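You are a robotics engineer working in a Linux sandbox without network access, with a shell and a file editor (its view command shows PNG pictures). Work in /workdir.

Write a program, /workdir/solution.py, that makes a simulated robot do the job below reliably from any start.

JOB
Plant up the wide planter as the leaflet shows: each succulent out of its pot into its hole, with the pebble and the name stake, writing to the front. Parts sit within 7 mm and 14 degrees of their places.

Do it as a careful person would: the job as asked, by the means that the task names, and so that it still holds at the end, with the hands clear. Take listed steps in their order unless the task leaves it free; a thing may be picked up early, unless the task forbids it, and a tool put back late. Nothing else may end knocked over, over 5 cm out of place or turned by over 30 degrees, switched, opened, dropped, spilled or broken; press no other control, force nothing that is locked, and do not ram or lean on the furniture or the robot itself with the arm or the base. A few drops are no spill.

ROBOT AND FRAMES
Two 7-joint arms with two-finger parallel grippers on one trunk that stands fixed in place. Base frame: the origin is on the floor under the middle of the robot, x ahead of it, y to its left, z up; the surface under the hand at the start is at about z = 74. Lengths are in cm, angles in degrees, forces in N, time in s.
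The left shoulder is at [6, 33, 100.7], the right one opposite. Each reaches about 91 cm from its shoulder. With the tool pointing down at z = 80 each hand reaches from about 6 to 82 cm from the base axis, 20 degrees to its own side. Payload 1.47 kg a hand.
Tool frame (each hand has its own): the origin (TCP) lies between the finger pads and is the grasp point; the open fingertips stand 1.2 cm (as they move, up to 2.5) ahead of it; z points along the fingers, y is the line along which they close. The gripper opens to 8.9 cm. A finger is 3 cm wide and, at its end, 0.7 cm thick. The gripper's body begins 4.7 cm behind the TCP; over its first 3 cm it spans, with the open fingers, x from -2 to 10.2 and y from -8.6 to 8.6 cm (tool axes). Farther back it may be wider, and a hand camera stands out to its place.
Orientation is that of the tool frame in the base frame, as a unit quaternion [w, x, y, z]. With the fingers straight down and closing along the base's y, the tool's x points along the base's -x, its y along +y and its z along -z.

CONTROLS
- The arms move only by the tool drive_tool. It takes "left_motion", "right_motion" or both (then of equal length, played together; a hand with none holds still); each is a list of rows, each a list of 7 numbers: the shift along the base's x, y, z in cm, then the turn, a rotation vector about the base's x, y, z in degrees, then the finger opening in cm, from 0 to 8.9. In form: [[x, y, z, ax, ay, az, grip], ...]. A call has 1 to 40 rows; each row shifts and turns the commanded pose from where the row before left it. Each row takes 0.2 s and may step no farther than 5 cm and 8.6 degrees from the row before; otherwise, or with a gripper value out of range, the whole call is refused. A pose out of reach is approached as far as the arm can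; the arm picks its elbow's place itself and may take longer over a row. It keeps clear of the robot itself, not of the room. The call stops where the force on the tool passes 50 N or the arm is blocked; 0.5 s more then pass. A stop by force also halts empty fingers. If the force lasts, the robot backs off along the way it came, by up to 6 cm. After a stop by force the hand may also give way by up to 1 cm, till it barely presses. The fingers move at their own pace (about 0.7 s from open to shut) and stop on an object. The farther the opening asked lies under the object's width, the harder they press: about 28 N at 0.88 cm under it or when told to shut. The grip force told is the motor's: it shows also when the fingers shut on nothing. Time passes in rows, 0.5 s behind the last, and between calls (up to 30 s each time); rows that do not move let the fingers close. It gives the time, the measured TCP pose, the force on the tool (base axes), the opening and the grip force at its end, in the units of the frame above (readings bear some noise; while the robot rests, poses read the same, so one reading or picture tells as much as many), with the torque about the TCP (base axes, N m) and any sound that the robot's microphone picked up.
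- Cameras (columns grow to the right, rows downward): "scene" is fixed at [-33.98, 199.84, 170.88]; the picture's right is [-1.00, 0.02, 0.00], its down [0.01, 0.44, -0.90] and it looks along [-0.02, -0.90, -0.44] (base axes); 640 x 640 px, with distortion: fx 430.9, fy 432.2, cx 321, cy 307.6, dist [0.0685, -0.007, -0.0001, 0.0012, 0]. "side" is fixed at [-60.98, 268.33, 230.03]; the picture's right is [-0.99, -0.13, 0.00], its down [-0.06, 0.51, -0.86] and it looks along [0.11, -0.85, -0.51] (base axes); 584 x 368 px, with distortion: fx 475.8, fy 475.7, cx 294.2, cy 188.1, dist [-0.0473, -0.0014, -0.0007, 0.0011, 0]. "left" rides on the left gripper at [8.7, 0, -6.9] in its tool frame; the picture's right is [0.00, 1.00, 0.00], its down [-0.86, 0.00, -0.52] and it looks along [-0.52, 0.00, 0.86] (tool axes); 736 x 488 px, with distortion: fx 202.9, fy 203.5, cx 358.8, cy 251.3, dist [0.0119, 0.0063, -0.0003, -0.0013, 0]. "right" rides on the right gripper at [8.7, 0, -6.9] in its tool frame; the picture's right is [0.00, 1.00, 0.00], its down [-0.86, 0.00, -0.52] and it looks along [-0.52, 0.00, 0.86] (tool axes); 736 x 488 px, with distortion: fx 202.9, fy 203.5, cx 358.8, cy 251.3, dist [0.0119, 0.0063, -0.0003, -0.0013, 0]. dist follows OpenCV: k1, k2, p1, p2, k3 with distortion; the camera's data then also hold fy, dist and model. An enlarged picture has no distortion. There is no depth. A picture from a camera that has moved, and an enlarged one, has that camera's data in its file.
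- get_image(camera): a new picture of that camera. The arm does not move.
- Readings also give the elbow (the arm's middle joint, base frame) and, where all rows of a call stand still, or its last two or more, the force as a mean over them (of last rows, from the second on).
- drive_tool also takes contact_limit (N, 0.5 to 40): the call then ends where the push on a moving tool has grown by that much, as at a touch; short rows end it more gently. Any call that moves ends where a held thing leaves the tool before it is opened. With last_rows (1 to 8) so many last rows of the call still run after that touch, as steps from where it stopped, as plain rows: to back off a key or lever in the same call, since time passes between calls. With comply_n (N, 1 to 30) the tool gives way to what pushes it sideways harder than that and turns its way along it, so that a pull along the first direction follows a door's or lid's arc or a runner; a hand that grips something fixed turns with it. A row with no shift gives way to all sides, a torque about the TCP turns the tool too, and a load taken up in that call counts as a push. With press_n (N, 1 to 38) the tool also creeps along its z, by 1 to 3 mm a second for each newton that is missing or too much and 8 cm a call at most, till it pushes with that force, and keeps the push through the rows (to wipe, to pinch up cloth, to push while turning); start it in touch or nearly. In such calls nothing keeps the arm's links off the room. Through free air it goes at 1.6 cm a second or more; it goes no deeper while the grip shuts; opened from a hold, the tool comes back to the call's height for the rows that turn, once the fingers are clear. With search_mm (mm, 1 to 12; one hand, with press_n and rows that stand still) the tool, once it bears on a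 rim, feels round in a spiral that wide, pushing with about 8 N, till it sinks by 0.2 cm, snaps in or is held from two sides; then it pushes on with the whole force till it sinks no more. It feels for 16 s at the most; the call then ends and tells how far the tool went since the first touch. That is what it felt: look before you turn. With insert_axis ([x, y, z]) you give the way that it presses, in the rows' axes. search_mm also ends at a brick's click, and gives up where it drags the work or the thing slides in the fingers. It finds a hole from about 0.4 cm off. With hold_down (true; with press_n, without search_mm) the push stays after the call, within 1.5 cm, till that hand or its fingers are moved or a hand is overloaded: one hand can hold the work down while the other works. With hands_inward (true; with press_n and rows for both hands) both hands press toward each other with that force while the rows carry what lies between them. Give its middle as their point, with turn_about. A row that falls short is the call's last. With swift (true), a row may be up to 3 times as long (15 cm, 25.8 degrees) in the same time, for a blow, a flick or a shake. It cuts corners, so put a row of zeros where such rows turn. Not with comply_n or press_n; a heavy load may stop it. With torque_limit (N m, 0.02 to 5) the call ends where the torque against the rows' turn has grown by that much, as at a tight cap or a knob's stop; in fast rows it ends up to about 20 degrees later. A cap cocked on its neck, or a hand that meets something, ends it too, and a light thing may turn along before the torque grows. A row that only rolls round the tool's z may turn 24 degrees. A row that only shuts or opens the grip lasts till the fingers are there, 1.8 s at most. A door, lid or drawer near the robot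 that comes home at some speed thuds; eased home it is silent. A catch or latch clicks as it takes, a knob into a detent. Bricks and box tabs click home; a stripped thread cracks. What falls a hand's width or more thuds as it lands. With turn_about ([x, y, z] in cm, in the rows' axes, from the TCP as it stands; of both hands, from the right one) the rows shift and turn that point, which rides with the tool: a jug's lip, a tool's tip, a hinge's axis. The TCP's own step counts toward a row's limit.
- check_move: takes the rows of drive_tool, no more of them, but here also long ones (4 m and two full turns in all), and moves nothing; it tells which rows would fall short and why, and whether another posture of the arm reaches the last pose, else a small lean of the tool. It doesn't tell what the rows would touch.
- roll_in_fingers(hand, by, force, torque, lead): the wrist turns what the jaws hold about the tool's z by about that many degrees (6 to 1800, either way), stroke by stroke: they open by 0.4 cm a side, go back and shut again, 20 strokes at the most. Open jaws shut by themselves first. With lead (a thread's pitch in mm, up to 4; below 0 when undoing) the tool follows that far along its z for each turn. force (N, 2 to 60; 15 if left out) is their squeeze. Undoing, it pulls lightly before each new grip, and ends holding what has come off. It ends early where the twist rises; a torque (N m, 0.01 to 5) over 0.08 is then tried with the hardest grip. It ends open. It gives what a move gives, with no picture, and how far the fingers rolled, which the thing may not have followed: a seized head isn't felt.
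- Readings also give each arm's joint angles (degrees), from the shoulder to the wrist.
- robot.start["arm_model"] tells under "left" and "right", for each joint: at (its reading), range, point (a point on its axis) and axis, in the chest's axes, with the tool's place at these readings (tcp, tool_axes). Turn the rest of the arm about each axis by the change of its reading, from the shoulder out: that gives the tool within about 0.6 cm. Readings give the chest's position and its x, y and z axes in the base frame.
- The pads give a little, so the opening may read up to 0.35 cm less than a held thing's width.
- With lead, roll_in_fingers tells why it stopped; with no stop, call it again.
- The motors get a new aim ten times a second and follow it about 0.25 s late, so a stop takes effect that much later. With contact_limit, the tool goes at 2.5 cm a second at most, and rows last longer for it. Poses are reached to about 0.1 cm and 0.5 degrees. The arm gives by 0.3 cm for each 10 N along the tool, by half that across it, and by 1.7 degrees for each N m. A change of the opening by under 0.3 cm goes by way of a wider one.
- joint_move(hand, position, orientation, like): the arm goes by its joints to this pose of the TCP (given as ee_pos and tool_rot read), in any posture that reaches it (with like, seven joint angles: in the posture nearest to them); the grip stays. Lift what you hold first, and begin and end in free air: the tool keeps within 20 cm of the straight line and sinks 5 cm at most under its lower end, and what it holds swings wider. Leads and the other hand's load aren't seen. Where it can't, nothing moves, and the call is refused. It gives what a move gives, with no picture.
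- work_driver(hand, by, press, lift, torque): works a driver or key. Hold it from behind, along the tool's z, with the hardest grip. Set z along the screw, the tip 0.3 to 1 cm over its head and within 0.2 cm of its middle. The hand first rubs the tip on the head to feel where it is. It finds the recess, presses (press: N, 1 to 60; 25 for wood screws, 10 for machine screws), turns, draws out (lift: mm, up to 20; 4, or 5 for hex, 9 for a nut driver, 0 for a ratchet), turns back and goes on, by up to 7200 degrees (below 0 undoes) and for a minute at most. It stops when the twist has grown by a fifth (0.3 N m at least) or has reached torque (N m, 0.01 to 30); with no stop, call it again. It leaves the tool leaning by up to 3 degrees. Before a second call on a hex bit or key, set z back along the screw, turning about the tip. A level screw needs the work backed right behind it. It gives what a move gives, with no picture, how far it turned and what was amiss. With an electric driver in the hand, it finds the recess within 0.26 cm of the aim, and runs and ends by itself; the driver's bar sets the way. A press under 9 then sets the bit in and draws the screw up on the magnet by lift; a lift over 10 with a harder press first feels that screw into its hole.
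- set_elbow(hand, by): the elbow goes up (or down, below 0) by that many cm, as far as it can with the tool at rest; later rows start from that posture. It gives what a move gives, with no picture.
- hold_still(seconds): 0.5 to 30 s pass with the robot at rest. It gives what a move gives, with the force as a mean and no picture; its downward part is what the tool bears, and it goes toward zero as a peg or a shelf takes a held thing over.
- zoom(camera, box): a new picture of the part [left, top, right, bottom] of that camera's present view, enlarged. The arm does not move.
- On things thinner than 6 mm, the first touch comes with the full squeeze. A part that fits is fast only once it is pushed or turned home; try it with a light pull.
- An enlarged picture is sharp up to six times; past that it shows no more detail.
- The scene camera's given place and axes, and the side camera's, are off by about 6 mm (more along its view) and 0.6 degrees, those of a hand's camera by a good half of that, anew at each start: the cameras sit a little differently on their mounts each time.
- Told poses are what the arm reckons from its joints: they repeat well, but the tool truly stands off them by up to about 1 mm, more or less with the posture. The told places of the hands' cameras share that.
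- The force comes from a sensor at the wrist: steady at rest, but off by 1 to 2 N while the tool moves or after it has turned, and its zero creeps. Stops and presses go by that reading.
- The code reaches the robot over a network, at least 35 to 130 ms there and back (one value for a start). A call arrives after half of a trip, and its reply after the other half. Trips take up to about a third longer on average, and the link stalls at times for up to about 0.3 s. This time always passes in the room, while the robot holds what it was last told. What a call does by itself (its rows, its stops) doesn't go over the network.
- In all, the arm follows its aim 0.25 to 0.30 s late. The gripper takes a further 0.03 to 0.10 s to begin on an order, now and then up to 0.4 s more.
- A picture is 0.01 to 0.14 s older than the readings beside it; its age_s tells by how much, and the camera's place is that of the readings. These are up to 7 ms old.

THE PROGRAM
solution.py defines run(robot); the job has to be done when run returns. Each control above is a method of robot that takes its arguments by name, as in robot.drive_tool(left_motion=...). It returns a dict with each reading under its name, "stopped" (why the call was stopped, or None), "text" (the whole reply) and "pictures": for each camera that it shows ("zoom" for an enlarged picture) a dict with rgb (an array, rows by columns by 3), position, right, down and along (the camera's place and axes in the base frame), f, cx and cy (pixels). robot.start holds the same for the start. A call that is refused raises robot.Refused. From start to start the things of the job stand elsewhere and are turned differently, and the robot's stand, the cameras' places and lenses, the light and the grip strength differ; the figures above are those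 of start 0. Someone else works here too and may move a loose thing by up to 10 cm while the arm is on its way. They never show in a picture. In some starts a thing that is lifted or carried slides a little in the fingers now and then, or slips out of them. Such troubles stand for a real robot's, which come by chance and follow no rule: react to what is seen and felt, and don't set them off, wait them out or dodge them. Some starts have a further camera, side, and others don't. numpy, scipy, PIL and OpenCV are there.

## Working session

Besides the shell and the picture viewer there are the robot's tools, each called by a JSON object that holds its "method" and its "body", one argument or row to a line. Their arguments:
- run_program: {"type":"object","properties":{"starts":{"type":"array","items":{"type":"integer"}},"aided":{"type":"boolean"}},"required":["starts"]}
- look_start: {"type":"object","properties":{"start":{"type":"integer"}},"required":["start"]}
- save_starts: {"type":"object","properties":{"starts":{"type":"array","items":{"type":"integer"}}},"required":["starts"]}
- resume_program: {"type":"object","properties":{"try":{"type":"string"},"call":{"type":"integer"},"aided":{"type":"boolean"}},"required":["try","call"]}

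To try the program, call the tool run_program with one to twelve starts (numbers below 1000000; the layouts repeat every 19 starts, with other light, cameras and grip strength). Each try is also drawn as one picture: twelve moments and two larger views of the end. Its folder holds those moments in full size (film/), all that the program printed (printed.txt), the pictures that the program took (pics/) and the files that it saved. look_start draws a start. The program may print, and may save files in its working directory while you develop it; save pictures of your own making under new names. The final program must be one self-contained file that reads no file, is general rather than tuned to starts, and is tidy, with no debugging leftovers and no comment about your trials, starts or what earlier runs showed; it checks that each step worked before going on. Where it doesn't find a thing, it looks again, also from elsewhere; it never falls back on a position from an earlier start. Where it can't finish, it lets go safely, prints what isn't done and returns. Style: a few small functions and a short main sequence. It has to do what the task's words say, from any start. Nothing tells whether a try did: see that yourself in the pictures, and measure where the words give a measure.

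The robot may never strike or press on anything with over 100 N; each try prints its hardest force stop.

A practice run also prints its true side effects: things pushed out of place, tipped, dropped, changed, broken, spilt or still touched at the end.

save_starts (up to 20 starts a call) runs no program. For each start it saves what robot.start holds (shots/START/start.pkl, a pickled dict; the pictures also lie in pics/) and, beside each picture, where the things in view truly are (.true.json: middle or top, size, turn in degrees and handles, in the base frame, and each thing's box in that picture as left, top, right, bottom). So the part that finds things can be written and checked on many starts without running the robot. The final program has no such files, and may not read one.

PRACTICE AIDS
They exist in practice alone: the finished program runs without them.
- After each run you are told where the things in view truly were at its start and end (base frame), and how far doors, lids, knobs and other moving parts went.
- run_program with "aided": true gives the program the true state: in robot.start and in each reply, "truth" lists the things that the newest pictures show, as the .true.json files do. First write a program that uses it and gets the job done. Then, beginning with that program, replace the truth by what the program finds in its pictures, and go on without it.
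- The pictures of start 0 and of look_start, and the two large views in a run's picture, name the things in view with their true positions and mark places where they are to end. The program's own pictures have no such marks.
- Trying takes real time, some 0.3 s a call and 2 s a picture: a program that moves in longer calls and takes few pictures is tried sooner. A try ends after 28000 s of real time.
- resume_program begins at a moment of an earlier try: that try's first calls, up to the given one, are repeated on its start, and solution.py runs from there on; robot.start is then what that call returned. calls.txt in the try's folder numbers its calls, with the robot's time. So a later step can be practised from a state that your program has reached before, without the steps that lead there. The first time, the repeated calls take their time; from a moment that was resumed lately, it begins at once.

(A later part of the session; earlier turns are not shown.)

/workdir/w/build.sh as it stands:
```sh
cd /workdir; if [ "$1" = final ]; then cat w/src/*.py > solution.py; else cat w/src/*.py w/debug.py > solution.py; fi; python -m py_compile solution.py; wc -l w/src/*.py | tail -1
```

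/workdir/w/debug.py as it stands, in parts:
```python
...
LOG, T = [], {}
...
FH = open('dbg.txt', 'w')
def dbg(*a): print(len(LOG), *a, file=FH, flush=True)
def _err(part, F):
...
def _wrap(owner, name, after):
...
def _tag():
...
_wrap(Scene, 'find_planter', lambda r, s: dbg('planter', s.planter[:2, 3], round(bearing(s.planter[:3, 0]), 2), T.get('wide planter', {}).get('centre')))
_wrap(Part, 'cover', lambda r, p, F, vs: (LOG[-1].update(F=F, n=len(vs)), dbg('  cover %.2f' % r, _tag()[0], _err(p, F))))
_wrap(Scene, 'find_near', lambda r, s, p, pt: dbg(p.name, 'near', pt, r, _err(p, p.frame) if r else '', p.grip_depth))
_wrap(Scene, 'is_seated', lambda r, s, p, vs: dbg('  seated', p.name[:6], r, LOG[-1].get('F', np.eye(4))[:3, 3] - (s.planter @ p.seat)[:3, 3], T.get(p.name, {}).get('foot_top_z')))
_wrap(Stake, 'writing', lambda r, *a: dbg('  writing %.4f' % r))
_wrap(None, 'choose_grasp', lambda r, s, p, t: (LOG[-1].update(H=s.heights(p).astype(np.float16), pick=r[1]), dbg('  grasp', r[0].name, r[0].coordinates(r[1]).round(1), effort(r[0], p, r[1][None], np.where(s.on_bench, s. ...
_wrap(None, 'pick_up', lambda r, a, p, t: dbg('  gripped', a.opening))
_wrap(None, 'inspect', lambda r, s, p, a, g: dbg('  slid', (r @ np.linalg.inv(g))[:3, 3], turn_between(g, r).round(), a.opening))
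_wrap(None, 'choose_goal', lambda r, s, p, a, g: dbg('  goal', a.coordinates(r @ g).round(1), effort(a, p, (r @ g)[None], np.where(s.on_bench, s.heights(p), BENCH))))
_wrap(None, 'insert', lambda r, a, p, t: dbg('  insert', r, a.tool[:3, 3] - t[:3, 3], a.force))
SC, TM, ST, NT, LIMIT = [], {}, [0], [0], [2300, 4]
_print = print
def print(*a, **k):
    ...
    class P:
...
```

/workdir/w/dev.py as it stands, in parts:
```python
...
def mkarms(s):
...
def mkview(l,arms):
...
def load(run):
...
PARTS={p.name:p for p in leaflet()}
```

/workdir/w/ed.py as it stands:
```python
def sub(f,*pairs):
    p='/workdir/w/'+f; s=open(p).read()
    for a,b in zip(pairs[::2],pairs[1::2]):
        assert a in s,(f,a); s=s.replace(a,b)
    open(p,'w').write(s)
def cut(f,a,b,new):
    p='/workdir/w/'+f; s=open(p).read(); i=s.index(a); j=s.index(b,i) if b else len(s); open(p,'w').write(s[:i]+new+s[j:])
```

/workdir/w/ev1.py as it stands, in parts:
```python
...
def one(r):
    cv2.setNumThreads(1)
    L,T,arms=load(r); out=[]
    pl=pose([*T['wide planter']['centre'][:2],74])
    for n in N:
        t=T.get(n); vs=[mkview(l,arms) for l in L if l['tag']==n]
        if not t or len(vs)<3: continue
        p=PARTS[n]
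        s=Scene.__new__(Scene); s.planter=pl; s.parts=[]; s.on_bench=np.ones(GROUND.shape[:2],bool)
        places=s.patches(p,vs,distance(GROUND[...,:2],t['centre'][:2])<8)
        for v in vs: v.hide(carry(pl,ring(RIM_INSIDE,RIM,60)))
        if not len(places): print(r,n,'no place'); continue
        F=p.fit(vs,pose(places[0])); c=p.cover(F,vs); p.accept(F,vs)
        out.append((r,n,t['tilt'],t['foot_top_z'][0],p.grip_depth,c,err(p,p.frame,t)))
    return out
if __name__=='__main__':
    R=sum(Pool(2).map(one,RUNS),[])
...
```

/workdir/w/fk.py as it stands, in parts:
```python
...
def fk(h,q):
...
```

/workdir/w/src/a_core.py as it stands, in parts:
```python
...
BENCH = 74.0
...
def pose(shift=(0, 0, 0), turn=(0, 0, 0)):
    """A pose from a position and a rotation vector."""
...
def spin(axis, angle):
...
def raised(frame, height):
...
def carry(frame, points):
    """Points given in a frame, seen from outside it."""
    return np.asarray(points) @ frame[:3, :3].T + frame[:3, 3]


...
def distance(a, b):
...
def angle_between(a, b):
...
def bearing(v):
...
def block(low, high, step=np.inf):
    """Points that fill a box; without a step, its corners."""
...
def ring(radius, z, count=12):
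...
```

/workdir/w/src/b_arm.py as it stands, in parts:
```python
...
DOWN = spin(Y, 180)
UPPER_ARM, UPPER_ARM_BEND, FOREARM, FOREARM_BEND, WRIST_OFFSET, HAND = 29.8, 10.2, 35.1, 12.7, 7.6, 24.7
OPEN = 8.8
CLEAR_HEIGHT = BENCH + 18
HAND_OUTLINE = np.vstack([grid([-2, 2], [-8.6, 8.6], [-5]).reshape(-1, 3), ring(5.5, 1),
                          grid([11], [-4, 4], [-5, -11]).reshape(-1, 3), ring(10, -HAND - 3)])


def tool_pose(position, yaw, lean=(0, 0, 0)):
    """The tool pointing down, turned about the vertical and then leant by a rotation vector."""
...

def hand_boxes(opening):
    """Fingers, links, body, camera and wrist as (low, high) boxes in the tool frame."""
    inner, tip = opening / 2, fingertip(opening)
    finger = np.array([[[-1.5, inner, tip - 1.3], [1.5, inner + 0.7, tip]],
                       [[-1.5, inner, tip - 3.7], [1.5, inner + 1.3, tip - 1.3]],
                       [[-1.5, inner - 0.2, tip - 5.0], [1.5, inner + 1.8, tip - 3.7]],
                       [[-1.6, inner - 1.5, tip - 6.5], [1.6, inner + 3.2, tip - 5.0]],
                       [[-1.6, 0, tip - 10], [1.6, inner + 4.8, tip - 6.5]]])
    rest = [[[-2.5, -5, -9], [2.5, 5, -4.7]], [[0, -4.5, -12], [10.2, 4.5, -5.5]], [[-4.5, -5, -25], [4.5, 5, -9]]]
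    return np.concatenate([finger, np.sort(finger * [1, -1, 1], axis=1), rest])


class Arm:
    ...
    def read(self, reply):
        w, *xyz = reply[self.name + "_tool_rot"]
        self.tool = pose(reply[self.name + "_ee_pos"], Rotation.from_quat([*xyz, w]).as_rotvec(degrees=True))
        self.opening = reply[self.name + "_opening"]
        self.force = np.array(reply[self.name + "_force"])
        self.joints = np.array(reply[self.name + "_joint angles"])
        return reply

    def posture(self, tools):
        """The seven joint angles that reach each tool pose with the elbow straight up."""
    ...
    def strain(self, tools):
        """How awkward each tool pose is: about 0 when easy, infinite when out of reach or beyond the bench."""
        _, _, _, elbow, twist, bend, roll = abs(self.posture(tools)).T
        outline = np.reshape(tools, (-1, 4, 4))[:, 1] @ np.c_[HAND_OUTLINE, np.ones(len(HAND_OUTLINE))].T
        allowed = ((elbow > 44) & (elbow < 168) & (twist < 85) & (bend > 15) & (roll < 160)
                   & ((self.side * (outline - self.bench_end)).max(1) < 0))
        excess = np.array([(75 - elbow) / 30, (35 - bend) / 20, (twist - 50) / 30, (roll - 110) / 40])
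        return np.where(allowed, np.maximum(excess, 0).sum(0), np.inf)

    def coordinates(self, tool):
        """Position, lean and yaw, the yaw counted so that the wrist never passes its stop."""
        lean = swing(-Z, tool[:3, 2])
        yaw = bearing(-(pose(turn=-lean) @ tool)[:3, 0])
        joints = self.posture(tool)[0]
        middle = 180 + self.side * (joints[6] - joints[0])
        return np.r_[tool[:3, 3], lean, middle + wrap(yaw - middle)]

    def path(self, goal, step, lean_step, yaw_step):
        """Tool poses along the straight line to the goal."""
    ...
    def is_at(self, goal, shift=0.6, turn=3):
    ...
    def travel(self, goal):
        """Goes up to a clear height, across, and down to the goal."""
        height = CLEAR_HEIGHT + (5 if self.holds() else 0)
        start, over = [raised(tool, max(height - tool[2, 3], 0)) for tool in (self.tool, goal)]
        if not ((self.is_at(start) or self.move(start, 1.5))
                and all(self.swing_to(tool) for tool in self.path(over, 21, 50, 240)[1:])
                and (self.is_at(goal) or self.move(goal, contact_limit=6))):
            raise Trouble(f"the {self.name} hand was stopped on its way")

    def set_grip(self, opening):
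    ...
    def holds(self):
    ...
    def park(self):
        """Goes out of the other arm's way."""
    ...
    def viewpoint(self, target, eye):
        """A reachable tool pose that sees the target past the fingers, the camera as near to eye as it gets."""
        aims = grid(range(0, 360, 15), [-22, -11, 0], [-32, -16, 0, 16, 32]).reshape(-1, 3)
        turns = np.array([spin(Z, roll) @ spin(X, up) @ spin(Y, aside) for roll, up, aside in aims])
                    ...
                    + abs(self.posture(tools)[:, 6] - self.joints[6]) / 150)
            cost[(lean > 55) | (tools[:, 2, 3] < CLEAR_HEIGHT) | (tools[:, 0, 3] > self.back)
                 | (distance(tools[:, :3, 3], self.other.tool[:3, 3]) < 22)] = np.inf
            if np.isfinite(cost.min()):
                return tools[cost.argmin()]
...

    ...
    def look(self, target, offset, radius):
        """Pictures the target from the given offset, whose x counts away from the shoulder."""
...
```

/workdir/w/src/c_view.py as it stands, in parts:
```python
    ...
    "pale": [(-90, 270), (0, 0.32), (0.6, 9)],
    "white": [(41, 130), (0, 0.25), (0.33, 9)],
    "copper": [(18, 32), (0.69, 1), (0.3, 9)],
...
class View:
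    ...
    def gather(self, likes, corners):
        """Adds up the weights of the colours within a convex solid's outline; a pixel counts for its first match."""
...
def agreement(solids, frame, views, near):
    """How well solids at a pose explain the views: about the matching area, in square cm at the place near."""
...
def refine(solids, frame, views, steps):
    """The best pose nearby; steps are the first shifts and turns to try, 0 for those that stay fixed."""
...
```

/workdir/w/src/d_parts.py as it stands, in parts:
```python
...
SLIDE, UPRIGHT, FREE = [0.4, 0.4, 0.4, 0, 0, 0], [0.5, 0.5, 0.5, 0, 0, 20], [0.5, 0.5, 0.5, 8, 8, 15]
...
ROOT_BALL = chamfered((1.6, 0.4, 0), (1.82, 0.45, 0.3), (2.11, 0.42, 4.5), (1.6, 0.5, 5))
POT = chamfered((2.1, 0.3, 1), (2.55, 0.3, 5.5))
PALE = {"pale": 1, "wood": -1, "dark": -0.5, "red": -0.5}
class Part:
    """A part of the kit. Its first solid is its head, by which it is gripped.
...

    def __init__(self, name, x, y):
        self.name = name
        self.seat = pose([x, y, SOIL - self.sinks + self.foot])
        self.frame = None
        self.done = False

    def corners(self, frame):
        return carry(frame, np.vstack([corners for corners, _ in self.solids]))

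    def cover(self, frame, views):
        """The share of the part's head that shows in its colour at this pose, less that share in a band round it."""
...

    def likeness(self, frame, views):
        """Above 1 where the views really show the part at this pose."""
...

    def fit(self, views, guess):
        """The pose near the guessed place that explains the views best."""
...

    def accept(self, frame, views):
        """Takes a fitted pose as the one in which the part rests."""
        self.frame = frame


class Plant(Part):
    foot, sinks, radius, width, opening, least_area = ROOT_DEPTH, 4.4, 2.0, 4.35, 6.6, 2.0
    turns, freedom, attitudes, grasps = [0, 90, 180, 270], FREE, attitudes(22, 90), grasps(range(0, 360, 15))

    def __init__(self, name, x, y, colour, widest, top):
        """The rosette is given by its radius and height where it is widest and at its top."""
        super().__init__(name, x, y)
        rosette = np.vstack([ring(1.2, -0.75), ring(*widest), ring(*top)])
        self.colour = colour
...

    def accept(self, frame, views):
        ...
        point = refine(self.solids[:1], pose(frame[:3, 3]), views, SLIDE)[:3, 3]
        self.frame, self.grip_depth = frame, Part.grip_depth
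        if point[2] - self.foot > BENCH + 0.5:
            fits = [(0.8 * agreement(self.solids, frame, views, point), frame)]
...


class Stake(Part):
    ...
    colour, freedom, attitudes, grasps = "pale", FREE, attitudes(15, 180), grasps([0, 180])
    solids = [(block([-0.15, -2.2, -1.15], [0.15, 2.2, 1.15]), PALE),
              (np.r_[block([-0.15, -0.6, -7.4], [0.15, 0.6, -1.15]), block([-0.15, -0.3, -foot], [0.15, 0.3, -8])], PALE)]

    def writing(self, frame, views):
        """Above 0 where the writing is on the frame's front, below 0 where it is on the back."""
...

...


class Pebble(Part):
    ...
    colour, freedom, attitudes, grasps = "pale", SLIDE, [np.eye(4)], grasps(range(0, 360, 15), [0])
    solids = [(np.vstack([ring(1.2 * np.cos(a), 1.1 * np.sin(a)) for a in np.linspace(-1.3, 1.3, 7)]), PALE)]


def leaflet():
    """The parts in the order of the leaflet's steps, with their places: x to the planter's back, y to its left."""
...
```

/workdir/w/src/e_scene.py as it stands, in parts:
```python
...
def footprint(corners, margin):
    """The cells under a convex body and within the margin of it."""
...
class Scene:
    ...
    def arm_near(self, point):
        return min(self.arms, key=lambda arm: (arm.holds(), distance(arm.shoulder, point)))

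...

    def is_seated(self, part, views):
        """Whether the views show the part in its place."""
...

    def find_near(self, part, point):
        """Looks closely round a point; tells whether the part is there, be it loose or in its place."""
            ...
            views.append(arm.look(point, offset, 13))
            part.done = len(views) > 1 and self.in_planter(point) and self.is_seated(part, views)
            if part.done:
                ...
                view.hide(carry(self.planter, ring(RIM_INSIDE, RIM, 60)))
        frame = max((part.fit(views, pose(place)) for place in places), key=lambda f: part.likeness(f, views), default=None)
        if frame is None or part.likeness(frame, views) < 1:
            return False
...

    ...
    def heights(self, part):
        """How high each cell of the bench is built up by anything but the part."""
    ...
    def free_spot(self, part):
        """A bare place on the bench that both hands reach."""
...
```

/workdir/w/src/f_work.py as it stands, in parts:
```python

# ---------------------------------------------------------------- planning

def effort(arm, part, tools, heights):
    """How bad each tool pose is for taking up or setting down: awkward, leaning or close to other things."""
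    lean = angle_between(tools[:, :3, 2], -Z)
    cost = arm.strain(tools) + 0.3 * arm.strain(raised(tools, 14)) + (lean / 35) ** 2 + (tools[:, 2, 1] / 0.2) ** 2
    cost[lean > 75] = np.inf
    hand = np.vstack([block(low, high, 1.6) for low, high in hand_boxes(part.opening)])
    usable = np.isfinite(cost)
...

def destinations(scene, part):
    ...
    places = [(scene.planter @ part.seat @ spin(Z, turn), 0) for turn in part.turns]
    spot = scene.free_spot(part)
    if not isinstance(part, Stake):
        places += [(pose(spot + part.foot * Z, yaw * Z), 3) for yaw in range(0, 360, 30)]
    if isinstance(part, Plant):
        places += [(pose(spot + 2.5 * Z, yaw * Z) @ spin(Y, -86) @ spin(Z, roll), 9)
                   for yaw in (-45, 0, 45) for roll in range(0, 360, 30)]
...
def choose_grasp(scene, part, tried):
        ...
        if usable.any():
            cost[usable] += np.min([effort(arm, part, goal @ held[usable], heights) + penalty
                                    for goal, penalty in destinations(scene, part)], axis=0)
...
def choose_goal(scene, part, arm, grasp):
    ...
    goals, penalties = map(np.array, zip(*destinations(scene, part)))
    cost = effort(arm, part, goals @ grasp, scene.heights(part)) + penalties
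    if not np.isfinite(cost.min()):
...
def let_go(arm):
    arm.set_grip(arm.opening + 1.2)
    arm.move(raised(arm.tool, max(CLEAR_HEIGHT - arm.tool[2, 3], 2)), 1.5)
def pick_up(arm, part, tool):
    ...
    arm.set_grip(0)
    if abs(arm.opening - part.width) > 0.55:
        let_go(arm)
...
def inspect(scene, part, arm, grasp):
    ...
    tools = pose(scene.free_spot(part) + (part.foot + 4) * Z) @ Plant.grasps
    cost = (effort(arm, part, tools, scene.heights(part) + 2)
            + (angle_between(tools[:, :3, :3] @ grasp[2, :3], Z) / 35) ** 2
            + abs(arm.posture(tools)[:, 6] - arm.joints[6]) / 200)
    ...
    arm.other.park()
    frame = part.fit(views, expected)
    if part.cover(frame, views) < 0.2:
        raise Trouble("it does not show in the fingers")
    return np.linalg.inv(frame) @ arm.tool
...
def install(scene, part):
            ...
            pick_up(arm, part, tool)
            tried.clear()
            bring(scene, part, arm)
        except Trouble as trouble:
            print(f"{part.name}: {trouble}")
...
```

```bash
cd /workdir/w; python - <<'E'
from ed import *
sub('src/b_arm.py',
'''ring(10, -HAND - 3)])
''','''ring(10, -HAND - 3)])
HAND_SPINE = np.array([[0, 0, 0], [7, 0, -9], [0, 0, -9], [0, 0, -18], [0, 0, -27]])
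''',
'''self.path(over, 21, 50, 240)''','''self.path(over, 22 if self.holds() else 32, 60, 240)''',
'''            cost[(lean > 55) | (tools[:, 2, 3] < CLEAR_HEIGHT) | (tools[:, 0, 3] > self.back)
                 | (distance(tools[:, :3, 3], self.other.tool[:3, 3]) < 22)] = np.inf
''','''            gap = distance(carry(tools, HAND_SPINE)[:, :, None], carry(self.other.tool, HAND_SPINE)).min((1, 2))
            cost[(lean > 55) | (tools[:, 2, 3] < CLEAR_HEIGHT) | (tools[:, 0, 3] > self.back) | (gap < 18.5)] = np.inf
''',
'''        outline = np.reshape(tools, (-1, 4, 4))[:, 1] @ np.c_[HAND_OUTLINE, np.ones(len(HAND_OUTLINE))].T
''','''        outline = carry(tools, HAND_OUTLINE)[..., 1]
''')
sub('src/a_core.py','''    """Points given in a frame, seen from outside it."""
    return np.asarray(points) @ frame[:3, :3].T + frame[:3, 3]
''','''    """Points given in a frame, or in each of several frames, seen from outside it."""
    shift = frame[:3, 3] if frame.ndim == 2 else frame[:, None, :3, 3]
    return np.asarray(points) @ frame[..., :3, :3].swapaxes(-1, -2) + shift
''')
sub('src/c_view.py','''    "white": [''','''    "faded": [(-90, 270), (0, 0.42), (0.4, 9)],
    "white": [''')
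sub('src/d_parts.py',
'''        self.frame = None
        self.done = False
''','''        self.solids = self.solids_held = self.solids_seated = solids
        self.frame = None
        self.done = False
''','def __init__(self, name, x, y):','def __init__(self, name, x, y, solids):',
'ROOT_DEPTH, 4.4, 2.0, 4.35, 6.6, 2.0','ROOT_DEPTH, 4.4, 2.0, 4.6, 6.8, 2.0')
cut('src/d_parts.py','    def cover(self','    def likeness','''    def pixels(self, corners, views):
        """How many pixels within a body's outline have the part's colour, and how many there are."""
        return np.array([sum(view.gather({colour: 1}, corners) for view in views) for colour in (self.colour, "any")])

    def cover(self, frame, views):
        """The share of the part's head that shows in its colour at this pose, less that share in a band round it."""
        inside, wider = [self.pixels(carry(frame, scale * self.solids[0][0]), views) for scale in (1, 1.8)]
        band = wider - inside
        return inside[0] / (inside[1] + 50) - band[0] / (band[1] + 50)

''')
cut('src/d_parts.py','    def fit(self','    def accept','''    def fit(self, solids, views, guess):
        """The pose near the guessed place that explains the views best."""
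        merit = functools.partial(agreement, solids, views=views, near=guess[:3, 3])
        frames = [guess] + sorted(guess @ self.attitudes, key=merit)[-3:]
        return max((refine(solids, frame, views, self.freedom) for frame in frames), key=merit)

    def sits_at(self, seat, views):
        """Whether the views show the part sunk into the soil at this pose."""
        frame = refine(self.solids_seated, seat, views, SLIDE)
        counts = [self.pixels(carry(frame, corners), views) for corners, _ in self.solids_seated]
        return distance(frame[:3, 3], seat[:3, 3]) < 0.65 and all(shown > 0.35 * whole for shown, whole in counts)

''')
cut('src/d_parts.py','        super().__init__(name, x, y)\n','    def accept(self, frame, views):\n        """A plant','''        rosette = (np.vstack([ring(1.2, -0.75), ring(*widest), ring(*top)]),
                   {colour: 0.5, "wood": -0.3, "red": -0.3, "dark": -0.3})
        root_ball = (ROOT_BALL, {colour: -0.2, "wood": -1, "dark": 1, "red": -0.2, "pale": -0.3})
        super().__init__(name, x, y, [rosette, root_ball])
        self.colour, self.solids_seated = colour, [rosette]
        self.potted = [rosette, (POT, {colour: -0.2, "wood": -0.5, "dark": 0.9, "red": 0.9})]

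''')
cut('src/d_parts.py','    solids = [(block([-0.15','    def writing','''
    def __init__(self, name, x, y):
        plate, neck = block([-0.15, -2.2, -1.15], [0.15, 2.2, 1.15]), block([-0.15, -0.6, -5.2], [0.15, 0.6, -1.15])
        stem = np.vstack([neck, neck - 2.2 * Z, block([-0.15, -0.3, -self.foot], [0.15, 0.3, -8])])
        super().__init__(name, x, y, [(plate, PALE), (stem, PALE)])
        self.solids_seated = [(plate, PALE), (neck, PALE)]
        self.solids_held = [(corners, {"faded": 1, "any": -1}) for corners in (plate, stem)]

''')
sub('src/d_parts.py','''    def accept(self, frame, views):
        self.frame = frame if self.writing''','''    def sits_at(self, seat, views):
        return super().sits_at(seat, views) and self.writing(seat, views) > 0

    def accept(self, frame, views):
        self.frame = frame if self.writing''')
cut('src/d_parts.py','    solids = [(np.vstack([ring(1.2 * np.cos','def leaflet','''
    def __init__(self, name, x, y):
        body = np.vstack([ring(1.2 * np.cos(a), 1.1 * np.sin(a)) for a in np.linspace(-1.3, 1.3, 7)])
        super().__init__(name, x, y, [(body, PALE)])


''')
cut('src/e_scene.py','    def is_seated','    def find_near','')
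sub('src/e_scene.py','self.is_seated(part, views)','part.sits_at(self.planter @ part.seat, views)',
'''        frame = max((part.fit(views, pose(place)) for place in places), key=lambda f: part.likeness(f, views), default=None)
''','''        frames = [part.fit(part.solids, views, pose(place)) for place in places]
        frame = max(frames, key=lambda frame: part.likeness(frame, views), default=None)
''',
'''        return min(self.arms, key=lambda arm: (arm.holds(), distance(arm.shoulder, point)))''',
'''        """The arm that is nearer to a point, favouring the one that is already out."""
        return min(self.arms, key=lambda arm: distance(arm.shoulder, point) + 9 * arm.is_at(arm.home))''')
sub('src/f_work.py','def effort(arm, part, tools, heights):','def effort(arm, opening, tools, heights):','hand_boxes(part.opening)','hand_boxes(opening)',
'effort(arm, part, tools, heights)','effort(arm, part.opening, tools, heights)',
'effort(arm, part, goal @ held[usable], heights)','effort(arm, part.width + RELEASE, goal @ held[usable], heights)',
'effort(arm, part, goals @ grasp,','effort(arm, arm.opening + RELEASE, goals @ grasp,',
'''    cost = (effort(arm, part, tools, scene.heights(part) + 2)
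''','''    cost = (effort(arm, arm.opening, tools, scene.heights(part) + 2) + 5 * np.maximum(arm.side * tools[:, 1, 2], 0)
''',
'arm.set_grip(arm.opening + 1.2)','arm.set_grip(arm.opening + RELEASE)',
'''# ---------------------------------------------------------------- planning
''','''# ---------------------------------------------------------------- planning

RELEASE = 0.9

''',
'''    frame = part.fit(views, expected)
    if part.cover(frame, views) < 0.2:
''','''    frame = part.fit(part.solids_held, views, expected)
    if agreement(part.solids_held, frame, views, middle) < 1:
''',
'''    spot = scene.free_spot(part)
    if not isinstance(part, Stake):
        places += [(pose(spot + part.foot * Z, yaw * Z), 3) for''','''    spot, heights = scene.free_spot(part), scene.heights(part)
    later = min(effort(arm, part.width + RELEASE, places[0][0] @ part.grasps, heights).min() for arm in scene.arms)
    if not isinstance(part, Stake):
        places += [(pose(spot + part.foot * Z, yaw * Z), later + 2) for''',
'spin(Z, roll), 9)','spin(Z, roll), later + 8)',
'''            tried.clear()
''','''            tried.clear()
            scene.filled[footprint(part.corners(part.frame), 0.5)] &= part.grip_depth < Part.grip_depth
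''')
sub('debug.py',"effort(r[0], p, r[1][None], np.where(s.on_bench, s.heights(p), BENCH))","effort(r[0], p.opening, r[1][None], s.heights(p))",
"effort(a, p, (r @ g)[None], np.where(s.on_bench, s.heights(p), BENCH))","effort(a, a.opening + RELEASE, (r @ g)[None], s.heights(p))")
cut('debug.py',"_wrap(Part, 'cover'","_wrap(Stake, 'writing'",'''_wrap(Part, 'cover', lambda r, p, F, vs: (LOG[-1].update(F=F, n=len(vs)), _tag()[0] == 'pick_up' and FH.write('  cover %.2f ' % r)))
_wrap(Part, 'fit', lambda r, p, s, vs, g: _tag()[0] == 'inspect' and (LOG[-1].update(F=r, n=len(vs)), dbg('  held %.1f' % agreement(s, r, vs, r[:3, 3]), _err(p, r))))
_wrap(Scene, 'find_near', lambda r, s, p, pt: p.done or dbg(p.name[:6].upper(), _err(p, p.frame) if r else 'not at %s' % pt, p.grip_depth))
def _seat(r, p, seat, vs):
    F = refine(p.solids_seated, seat, vs, SLIDE); LOG[-1].update(F=F, n=len(vs))
    dbg('  seated', p.name[:6], r, F[:3, 3] - seat[:3, 3], np.array([np.divide(*p.pixels(carry(F, c), vs) + 1e-6) for c, _ in p.solids_seated]), T.get(p.name, {}).get('foot_top_z'))
_wrap(Part, 'sits_at', _seat)
''')
sub('ev1.py','p.fit(vs,','p.fit(p.solids,vs,')
E
sh build.sh; cat > show.sh <<'E'
cd /workdir; cat runs/$1*/dbg.txt | grep -v "^[0-9]* *stop drive_tool 3 .*touch" | sed -e 's/  */ /g; s/\[ /[/g; s/ \]/]/g; s/np.float64//g; s/\([ [-]\)0\./\1./g' | cut -c1-190
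E
cat > t.py <<'E'
from dev import *
for r in ('013_start27','012_start0'):
    L,T,arms=load(r)
    for i,l in enumerate(L):
        if l['tag']=='inspect' and 'F' in l and l['part']=='name stake':
            vs=[mkview(k,arms) for k in L[i-2:i+1]]; p=PARTS[l['part']]; t=l['T'][p.name]
            g=l['tool']@pose(.8*Z)@np.linalg.inv(DOWN)@spin(Z,180)
            F=p.fit(p.solids_held,vs,g); print(carry(F,[0,0,t['size'][2]/2-p.foot])-t['centre'],angle_between(F[:3,2],Z),t,agreement(p.solids_held,F,vs,F[:3,3]))
L,T,arms=load('012_start0'); PL=T['_planter']
def seat(p,vs):
    s=PL@p.seat; F=refine(p.solids_seated,s,vs,SLIDE); print(p.name,p.sits_at(s,vs),F[:3,3]-s[:3,3],np.array([np.divide(*p.pixels(carry(F, c), vs) + 1e-6) for c, _ in p.solids_seated]),p.writing(s,vs) if 'stake' in p.name else '')
p=PARTS['name stake']
vs=[mkview(k,arms) for k in L[77:80]]; seat(p,vs); seat(p,vs[:2]); seat(p,vs[::2])
vs=[mkview(k,arms) for k in L[55:58]]; seat(p,vs); seat(p,vs[:2])
E
python t.py
```

```text
  960 total
[-0.12  0.12  0.21] 10.669980319563397 {'name': 'name stake', 'centre': [37.7, 1.4, 82.5], 'size': [4.4, 0.3, 9.6], 'yaw': -30.0, 'tilt': 10, 'foot_top_z': [77.7, 87.3]} 5.690624221526232
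[0.04 0.15 0.27] 10.126758383893408 {'name': 'name stake', 'centre': [34.8, -0.6, 82.8], 'size': [4.4, 0.3, 9.6], 'yaw': -30.0, 'tilt': 9, 'foot_top_z': [78.1, 87.6]} 6.851254412747918
name stake True [-0.15 -0.16  0.05] [0.97 0.96] 0.015017767226616676
name stake True [-0.18 -0.17  0.05] [0.99 0.96] 0.015041025474338686
name stake True [-0.11 -0.14 -0.06] [1.   0.98] 0.015001802443916265
name stake False [ 4.82 -1.34 -0.58] [0.74 0.92] 0.04678349541921218
name stake False [ 5.98 -1.7  -1.61] [0.79 0.91] 0.04092167731691106
```

```bash
cd /workdir/w; sed -i 's/\[2300, 4\]/[2600, 6]/' debug.py; sh build.sh
```

```text
  960 total
```

{"method": "run_program", "body": {
  "starts": [24],
  "aided": true
}}

```text
start 24: the program crashed; ended at 408 s after 219 calls; force stops 0; side effects: bowl black is still touched; pressed on wallx+ with the arm or base; picture: runs/014_start24/film.png
truly, at the start (base frame, cm): white ghost plant middle [63.8, 41.4, 79.4], turned -88.0 degrees; coppertone sedum middle [45.2, 35.2, 78.2], turned -56.0 degrees; purple aeonium middle [71.3, 40.3, 78.2], turned 112.0 degrees; dwarf aloe middle [49.9, 22.6, 76.2], turned -107.0 degrees; pink echeveria middle [44.5, -36.7, 76.2], turned 30.0 degrees; blue chalk senecio middle [61.3, -36.9, 78.5], turned -104.0 degrees; golden sedum middle [55.6, -7.5, 78.6], turned 98.0 degrees; name stake middle [55.2, -29.5, 79.7], turned -90.0 degrees; river pebble middle [55.9, -24.4, 76.0], turned 167.0 degrees; golden sedum nursery pot middle [55.0, -14.5, 77.8], turned -90.0 degrees; dwarf aloe nursery pot middle [55.2, 31.9, 77.8], turned -88.0 degrees; pink echeveria nursery pot middle [64.0, -14.5, 77.8], turned -90.0 degrees; three-pot board middle [59.5, -21.5, 75.7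], turned -90.0 degrees; blue chalk senecio nursery pot middle [64.0, -23.5, 77.8], turned -90.0 degrees; purple aeonium nursery pot middle [54.9, 40.9, 77.8], turned -88.0 degrees; wide planter middle [59.5, 8.5, 77.9], turned -90.0 degrees
truly, at the end (base frame, cm): white ghost plant middle [63.8, 41.4, 79.4], turned -88.0 degrees; coppertone sedum middle [45.2, 35.2, 78.2], turned -56.0 degrees; purple aeonium middle [36.1, -1.8, 82.4], turned 77.0 degrees; dwarf aloe middle [49.9, 22.6, 76.2], turned -107.0 degrees; pink echeveria middle [44.5, -36.7, 76.2], turned 30.0 degrees; blue chalk senecio middle [61.3, -36.9, 78.5], turned -104.0 degrees; golden sedum middle [55.6, -7.5, 78.6], turned 98.0 degrees; name stake middle [55.2, -29.5, 79.7], turned -90.0 degrees; river pebble middle [55.9, -24.4, 76.0], turned 167.0 degrees; golden sedum nursery pot middle [55.0, -14.5, 77.8], turned -90.0 degrees; wide planter middle [59.5, 8.5, 77.9], turned -90.0 degrees; pink echeveria nursery pot middle [64.0, -14.5, 77.8], turned -90.0 degrees; three-pot board middle [59.5, -21.5, 75.7], turned -90.0 degrees; blue chalk senecio nursery pot middle [64.0, -23.5, 77.8], turned -90.0 degrees; dwarf aloe nursery pot middle [55.2, 31.9, 77.8], turned -88.0 degrees; coppertone sedum nursery pot middle [64.2, 32.2, 77.8], turned -88.0 degrees
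purple aeonium: the right hand was stopped on its way
purple aeonium: the fingers did not get hold of it
purple aeonium: the right hand was stopped on its way
purple aeonium: the right hand was stopped on its way
purple aeonium: the right hand was stopped on its way
purple aeonium: the right hand was stopped on its way
purple aeonium: the right hand was stopped on its way
Traceback (most recent call last):
  File "solution.py", line 1028, in run
    try: _run(P())
         ~~~~^^^^^
  File "solution.py", line 954, in run
    attempt(install, scene, part)
    ~~~~~~~^^^^^^^^^^^^^^^^^^^^^^
  File "solution.py", line 942, in attempt
    step(*arguments)
    ~~~~^^^^^^^^^^^^
  File "solution.py", line 922, in install
    free_hands(scene, part)
    ~~~~~~~~~~^^^^^^^^^^^^^
  File "solution.py", line 909, in free_hands
    arm.other.park()
    ~~~~~~~~~~~~~~^^
  File "solution.py", line 247, in park
    self.travel(self.home)
    ~~~~~~~~~~~^^^^^^^^^^^
  File "solution.py", line 233, in travel
    and all(self.swing_to(tool) for tool in self.path(over, 22 if self.holds() else 32, 60, 240)[1:])
        ~~~^^^^^^^^^^^^^^^^^^^^^^^^^^^^^^^^^^^^^^^^^^^^^^^^^^^^^^^^^^^^^^^^^^^^^^^^^^^^^^^^^^^^^^^^^^
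  File "solution.py", line 233, in <genexpr>
    and all(self.swing_to(tool) for tool in self.path(over, 22 if self.holds() else 32, 60, 240)[1:])
            ~~~~~~~~~~~~~^^^^^^
  File "solution.py", line 222, in swing_to
    reply = self.robot.joint_move(hand=self.name, position=goal[:3, 3].tolist(), orientation=[w, *xyz],
  File "solution.py", line 1016, in f
    if time.time() - t0 > LIMIT[0] or NT[0] > LIMIT[1]: raise SystemError('abort')
                                                        ^^^^^^^^^^^^^^^^^^^^^^^^^^
SystemError: abort
```

```bash
cd /workdir; sh w/show.sh 014
```

```text
6 survey ends [(78.0), (-52.5)] [array([.98, 1. , 1.03]), array([.98, 1. , 1.])]
14 rim .94
14 planter [59.51 8.44] .24 [59.5, 8.5, 77.9]
 like 5.0 like 5.018 PURPLE [71.3 40.5 80.4] err [.04 .17 -.47] tilt 1/0 yaw -2 1.8
18 grasp left [71.2 40.4 81.2 5.4 -9. . 215.4] [.28]
 cover .73 19 gripped 5.04
20 stop joint_move None [22.75, -20.22, 100.82] m was blocked (forearm on something outside) 
20 PRINT purple aeonium: the right hand was stopped on its way
 like 4.7 like 4.724 PURPLE [35. -.1 80.5] err [.41 .13 -.33] tilt 2/0 yaw -0 1.8
24 grasp left [34.9 -.2 81.3 5.7 -7.9 . 225.] [.11]
 cover .74 25 PRINT purple aeonium: the fingers did not get hold of it
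 like 4.8 like 4.829 PURPLE [35. -.2 80.5] err [.38 .16 -.34] tilt 2/0 yaw 0 1.8
29 grasp left [35.1 -.2 81.3 3.2 7.3 -. 149.9] [.06]
 cover .62 30 gripped 5.0
31 stop joint_move None [21.88, -22.73, 100.29] m was blocked (forearm on something outside) 
31 PRINT purple aeonium: the right hand was stopped on its way
 like 5.3 like 5.335 PURPLE [37. -2.1 80.5] err [.4 .14 -.33] tilt 2/0 yaw -0 1.8
35 grasp left [36.9 -2.2 81.3 5.4 -7.8 . 224.7] [.1]
 cover .73 36 gripped 5.12
37 stop joint_move None [21.67, -23.39, 98.57] m was blocked (forearm on something outside) 
37 PRINT purple aeonium: the right hand was stopped on its way
 like 5.0 like 5.041 PURPLE [35.3 -3. 80.5] err [.33 .24 -.31] tilt 2/0 yaw 1 1.8
41 grasp left [35.3 -2.9 81.3 -8.4 5.3 . 48.5] [.1]
 cover .71 42 gripped 4.84
43 stop joint_move None [21.19, -23.03, 99.58] m was blocked (forearm on something outside) 
43 PRINT purple aeonium: the right hand was stopped on its way
 like 5.1 like 5.147 PURPLE [36.9 -1.3 80.5] err [.2 .06 -.32] tilt 3/0 yaw -2 1.8
47 grasp left [36.7 -1.4 81.3 4.5 -8. . 224.1] [.11]
 cover .74 48 gripped 4.89
49 stop joint_move None [21.77, -23.61, 98.42] m was blocked (forearm on something outside) 
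49 PRINT purple aeonium: the right hand was stopped on its way
 like 4.9 like 4.953 PURPLE [35.2 -3. 80.5] err [.3 .24 -.32] tilt 2/0 yaw -2 1.8
53 grasp left [35.3 -2.9 81.3 -6.6 6.4 . 35.3] [.09]
 cover .69 54 gripped 4.8
55 stop joint_move None [19.58, -24.09, 99.82] m was blocked (forearm on something outside) 
55 PRINT purple aeonium: the right hand was stopped on its way
55 real 614 cpu 32 {'joint_move': (91, array([236., 192.])), 'zoom': (55, array([75., .])), 'drive_tool': (43, array([117., 98.])), 'drive_toolc': (30, array([156., 117.]))}
```

```bash
cd /workdir/w; cat fk.py | head -30; cat > t.py <<'E'
from dev import *
L,T,arms=load('014_start24'); l_,r_=arms; r_.bench_end=-52.5; r_.back=80
print(r_.shoulder, r_.robot.start['arm_model']['right'])
for i in (19,30,36):
    l=L[i]; r_.tool=l['tool']; l_.tool=l['other']; r_.joints=r_.posture(r_.tool)[0]
    m=np.array(l['T']['purple aeonium']['centre'])+[0,0,1]
    g=r_.viewpoint(m,m+carry(spin(Z,bearing(m-r_.shoulder)),[-28,8,22]))
    print(r_.coordinates(r_.tool),r_.joints.round(),'\n ->',r_.coordinates(g),r_.posture(g).round(),carry(g,[0,0,-HAND]))
E
python t.py; ls ../runs/014_start24/film
```

```text
import numpy as np,pickle
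from scipy.spatial.transform import Rotation as Rot
M=pickle.load(open('/workdir/shots/0/start.pkl','rb'))['arm_model']
def fk(h,q):
    m=M[h];T=np.eye(4);P=[]
    for a,p,ax,x in zip(m['at'],m['point'],m['axis'],q):
        P.append(T[:3,:3]@p+T[:3,3]);R=Rot.from_rotvec(np.array(ax)*(x-a),degrees=True).as_matrix();A=np.eye(4);A[:3,:3]=R;A[:3,3]=p-R@p;T=T@A
    P.append(T[:3,:3]@m['tcp']+T[:3,3]);return np.array(P)+[0,0,100.7]
[  6.01 -33.   100.71] {'at': [58.69, -20.93, -30.75, 116.4, -10.65, 81.93, -148.83], 'range': [[-175.0, 175.0], [-116.0, 118.0], [-175.0, 175.0], [-3.0, 181.0], [-175.0, 175.0], [-95.0, 178.0], [-175.0, 175.0]], 'point': [[6.0, -33.0, 0.0], [6.0, -33.0, 0.0], [0.56, -41.94, 27.37], [5.04, -39.74, 28.98], [35.72, -22.87, 31.71], [35.72, -22.87, 31.71], [42.23, -18.94, 22.01]], 'axis': [[0.0, 0.0, 1.0], [-0.8544, 0.5197, 0.0], [-0.1857, -0.3052, 0.934], [-0.4861, 0.8546, 0.1827], [0.8474, 0.512, -0.1403], [-0.5172, 0.8559, -0.0003], [0.0003, -0.0002, -1.0]], 'slides': [False, False, False, False, False, False, False], 'tcp': [42.23, -18.95, 7.04], 'tool_axes': [[-1.0, 0.0004, -0.0003], [0.0004, 1.0, -0.0002], [0.0003, -0.0002, -1.0]]}
[ 26.36 -25.62 100.7   32.11 -12.44   0.   138.42] [-19. -71.  -0. 164.  35.  86.  20.] 
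 -> [ 21.33 -14.99 102.32  37.24 -24.68   0.   341.92] [[ 97. -76.   0. 168. -33.  56. -54.]] [ 11.74 -29.46 119.89]
[ 26.02 -26.99 100.95  31.49 -12.76   0.   134.33] [-24. -70.  -0. 163.  34.  89.  20.] 
 -> [ 21.67 -16.48 102.66  12.46 -25.04   0.   352.86] [[  68.  -80.    0.  165.  -19.   74. -103.]] [ 11.3  -21.64 124.48]
[ 25.65 -27.24 100.98  31.33 -12.75   0.   134.91] [-26. -71.  -0. 163.  34.  91.  19.] 
 -> [ 19.89 -18.92 100.29  24.65 -20.25   0.   328.9 ] [[ 99. -75.   0. 167. -25.  68. -45.]] [ 11.61 -29.01 121.26]
00_0s.png
01_26s.png
02_43s.png
03_73s.png
04_97s.png
05_128s.png
06_152s.png
07_197s.png
08_234s.png
09_290s.png
10_344s.png
11_408s.png
```

View /workdir/runs/014_start24/film.png

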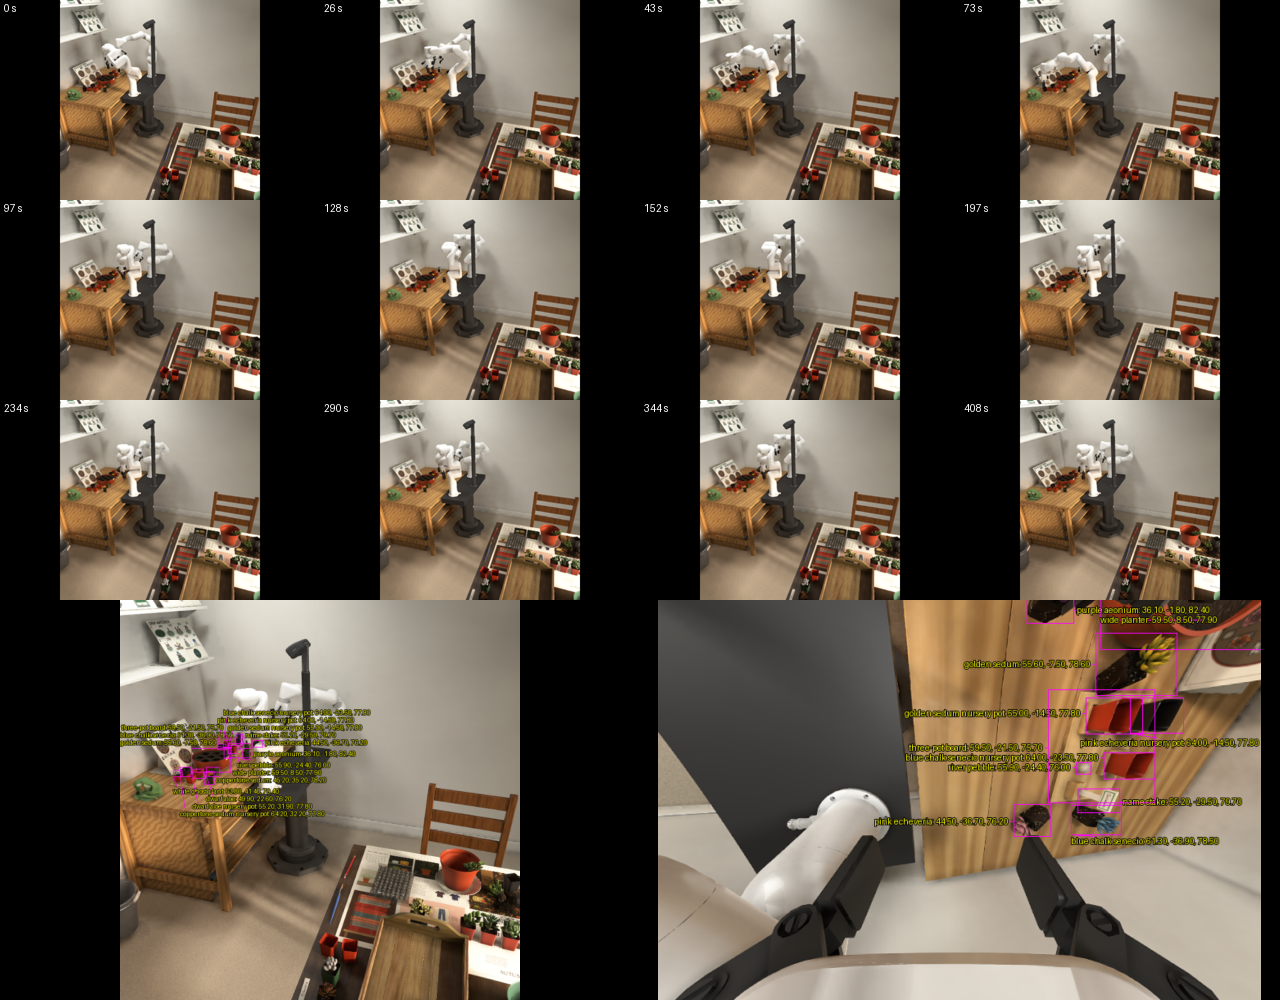

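```bash
cd /workdir/w; python - <<'E'
from ed import *
cut('src/b_arm.py','        _, _, _, elbow, twist','    def coordinates','''        joints = self.posture(tools).T
        turn, lift = np.radians([joints[0], joints[1] + UPPER_ARM_BEND])
        elbow_out = self.side * self.shoulder[1] - UPPER_ARM * np.sin(turn) * np.sin(lift) + ELBOW_RADIUS
        hand_out = (self.side * carry(tools, HAND_OUTLINE)[..., 1]).max(1)
        elbow, twist, bend, roll = abs(joints[3:])
        allowed = ((elbow > 44) & (elbow < 168) & (twist < 85) & (bend > 15) & (roll < 160)
                   & (np.maximum(elbow_out, hand_out) < self.side * self.bench_end))
        excess = np.array([(75 - elbow) / 30, (elbow - 155) / 20, (35 - bend) / 20, (twist - 50) / 30, (roll - 110) / 40])
        return np.where(allowed, np.maximum(excess, 0).sum(0), np.inf)

''')
sub('src/b_arm.py','OPEN = 8.8\n','ELBOW_RADIUS = 8\nOPEN = 8.8\n')
sub('src/f_work.py','part.width) > 0.55','part.width) > 1')
sub('src/d_parts.py','''        self.frame, self.grip_depth = frame, Part.grip_depth
''','''        too_low = np.clip(BENCH - carry(frame, ROOT_BALL)[:, 2].min(), 0, 0.3)
        self.frame, self.grip_depth = raised(frame, too_low), Part.grip_depth
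''')
E
cat > sim.py <<'E'
# kinematic stand-in: checks swept elbow / wrist / hand against the wall
from dev import *
from fk import fk
class Fake:
    class Refused(Exception): pass
    def __init__(s,arms): s.arms={a.name:a for a in arms}; s.worst=[]
    def reply(s,a,T):
        *xyz,w=Rotation.from_matrix(T[:3,:3]).as_quat(); n=a.name
        return {n+'_tool_rot':[w,*xyz],n+'_ee_pos':T[:3,3],n+'_opening':a.opening,n+'_force':[0,0,0],n+'_joint angles':a.posture(T)[0],'stopped':None}
    def joint_move(s,hand,position,orientation,like):
        a=s.arms[hand]; P=np.array([fk(hand,q) for q in np.linspace(a.joints,like,12)])
        s.worst.append((hand,(a.side*P[:,3,1]).max(),(a.side*P[:,4:7,1]).max(),P[:,7,2].min(),abs(a.joints-like).max()))
        w,*xyz=orientation
        return s.reply(a,pose(position,Rotation.from_quat([*xyz,w]).as_rotvec(degrees=True)))
    def drive_tool(s,**k):
        n=[x for x in k if x.endswith('motion')][0]; a=s.arms[n[:-7]]; T=a.tool.copy()
        for r in k[n]: T[:3,:3]=pose(turn=r[3:6])[:3,:3]@T[:3,:3]; T[:3,3]+=r[:3]
        return s.reply(a,T)
def fake(py=8.5,px=59.5):
    arms=mkarms(5); R=Fake(arms)
    for a in arms: a.robot=R; a.read(R.reply(a,a.home)); a.bench_end=py+61*a.side; a.back=px+20; a.snap=lambda *x:None
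    return arms,R
if __name__=='__main__':
  for py in (8.5,-11.5):
    for spot in ([35,0],[35,-8],[35,8],[41,0],[41,-8]):
        arms,R=fake(py); l_,r_=arms; l_.grip=0; l_.opening=4.4; l_.read(R.reply(l_,tool_pose([*spot,86],150)))
        m=np.array([*spot,82.]); o=[]
        for aside in (-20,8):
            r_.look(m,[-28,aside,22],8); e=(r_.tool@r_.mount)[:3,3]-m; o+=[round(bearing(e)),round(distance(e,0)),r_.joints.round()[[0,1,3]]]
        r_.park(); W=np.array([w[1:] for w in R.worst]); print(spot,*o,'elbow,wrist',W.max(0)[:2],'low',W.min(0)[2].round(1))
E
python sim.py
```

```text
[35, 0] -96 41 [ -0. -52. 154.] -147 36 [109. -31. 153.] elbow,wrist [59.03 40.  ] low 98.3
[35, -8] -104 41 [-22. -54. 153.] -155 36 [-29. -84. 165.] elbow,wrist [28.16 40.  ] low 101.6
[35, 8] -90 41 [ 18. -44. 153.] -141 36 [ 89. -33. 147.] elbow,wrist [51.67 40.  ] low 99.7
[41, 0] -101 41 [  2. -41. 149.] -153 36 [ 88. -31. 148.] elbow,wrist [51.54 40.  ] low 99.2
[41, -8] -109 41 [-15. -55. 156.] -160 36 [ 99. -32. 154.] elbow,wrist [57.49 40.  ] low 98.2
[35, 0] -96 41 [ -0. -52. 154.] -147 36 [ 76. -69. 162.] elbow,wrist [57.73 40.  ] low 101.2
[35, -8] -104 41 [-22. -54. 153.] -155 36 [ 95. -76. 166.] elbow,wrist [60.06 40.  ] low 99.6
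[35, 8] -90 41 [ 18. -44. 153.] -141 36 [ 75. -50. 155.] elbow,wrist [51.89 40.  ] low 101.2
[41, 0] -101 41 [  2. -41. 149.] -153 36 [ 69. -54. 156.] elbow,wrist [52.26 40.  ] low 101.3
[41, -8] -109 41 [-15. -55. 156.] -160 36 [ 66. -70. 162.] elbow,wrist [56.62 40.  ] low 101.2
```

```bash
cd /workdir; sed -n '/^def inspect/,/^def let_go/p' runs/011_start0/solution.py; grep -v "stop drive" runs/011_start0/dbg.txt 2>/dev/null | head -24 | cut -c1-170; head -12 runs/011_start0/printed.txt | cut -c1-170
```

```text
def inspect(scene, part, arm, grasp):
    """Holds the part low over the bare bench for both cameras; gives the tool's pose in the part's frame."""
    spot = scene.free_spot(part) + (part.foot + 4) * Z
    tools = pose(spot) @ Plant.grasps
    cost = (effort(arm, part, tools, np.where(scene.on_bench, scene.heights(part) + 2, BENCH))
            + (angle_between(tools[:, :3, :3] @ grasp[2, :3], Z) / 35) ** 2
            + abs(arm.posture(tools)[:, 6] - arm.joints[6]) / 200)
    arm.travel(tools[cost.argmin()])
    expected = arm.tool @ np.linalg.inv(grasp)
    middle = part.corners(expected).mean(0)
    views = [arm.other.look(middle, [-28, arm.side * aside, 22], 8) for aside in (-20, 8)] + [arm.snap(middle, 8)]
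    arm.other.park()
    frame = refine(part.solids, expected, views, part.freedom)
    if part.cover(frame, views) < 0.45:
        raise Trouble("it does not show in the fingers")
    return np.linalg.inv(frame) @ arm.tool


def let_go(arm):
6 survey ends [np.float64(57.0), np.float64(-70.5)] [array([1.02, 1.  , 0.97]), array([0.96, 1.  , 1.01])]
14 planter [59.39 -6.49] 169.38 [59.5, -6.5, 77.9]
18   cover 0.91 find_near [45.4 11.8 81.1] err [-0.14 -0.07  0.22] tilt 1/0 yaw -0
18 purple aeonium near [45. 12. 81.] True [45.4 11.8 81.1] err [-0.14 -0.07  0.22] tilt 1/0 yaw -0 1.8
18   grasp right [ 45.4  11.8  81.9   0.4  -1.2   0.  325.6] [0.01]
19   cover 0.68 pick_up [45.4 11.8 81.1] err [-0.14 -0.07  0.22] tilt 1/0 yaw -0
19   gripped 5.17
20 REFUSED joint_move it found no way there; nothing moved
22   cover 0.67 inspect [38.7  4.7 85.1] err [-0.37 -0.05  0.53] tilt 5/1 yaw 4
22   slid [ 0.31 -0.18 -0.31] [ 2.  5. -5.] 5.17
22   goal [ 53.3  -1.5  83.5  -2.7  -4.5   0.  135. ] [0.03]
22   insert False [-0.31  0.02  5.39] [ 0.4 -0.4 -0.7]
23 REFUSED joint_move it found no way there; nothing moved
25   cover 0.73 inspect [38.8  4.5 85. ] err [-0.01  0.28  0.31] tilt 5/5 yaw 2
25   slid [-0.41  0.15  0.14] [ 3. -1.  3.] 5.17
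25   goal [ 53.7  -1.7  83.6  -4.9  -2.8   0.  138.1] [0.07]
25   insert False [-0.28  0.01  5.25] [ 0.1 -0.5 -0.5]
28   cover 0.71 inspect [38.7  4.5 85. ] err [-0.09  0.26  0.41] tilt 5/5 yaw 3
28   slid [-0.16  0.04 -0.04] [ 0. -1. -0.] 5.17
28   goal [ 53.8  -1.7  83.6  -4.9  -2.2   0.  137.7] [0.06]
28   insert False [-0.33 -0.02  5.31] [ 0.1 -0.1 -0.6]
28 !! bring it does not go in
32   cover 0.88 find_near [38.7  4.8 81. ] err [0.16 0.13 0.15] tilt 1/0 yaw 0
32 purple aeonium near [45.41 11.81 81.07] True [38.7  4.8 81. ] err [0.16 0.13 0.15] tilt 1/0 yaw 0 1.8
purple aeonium: it does not go in
purple aeonium: the fingers shut on nothing
purple aeonium: it does not go in
purple aeonium: it does not go in
purple aeonium: it does not go in
purple aeonium: it does not go in
purple aeonium: it does not go in
purple aeonium: it does not go in
blue chalk senecio: it does not go in
blue chalk senecio: it does not go in
blue chalk senecio: the right hand was stopped on its way
blue chalk senecio: it does not go in
```

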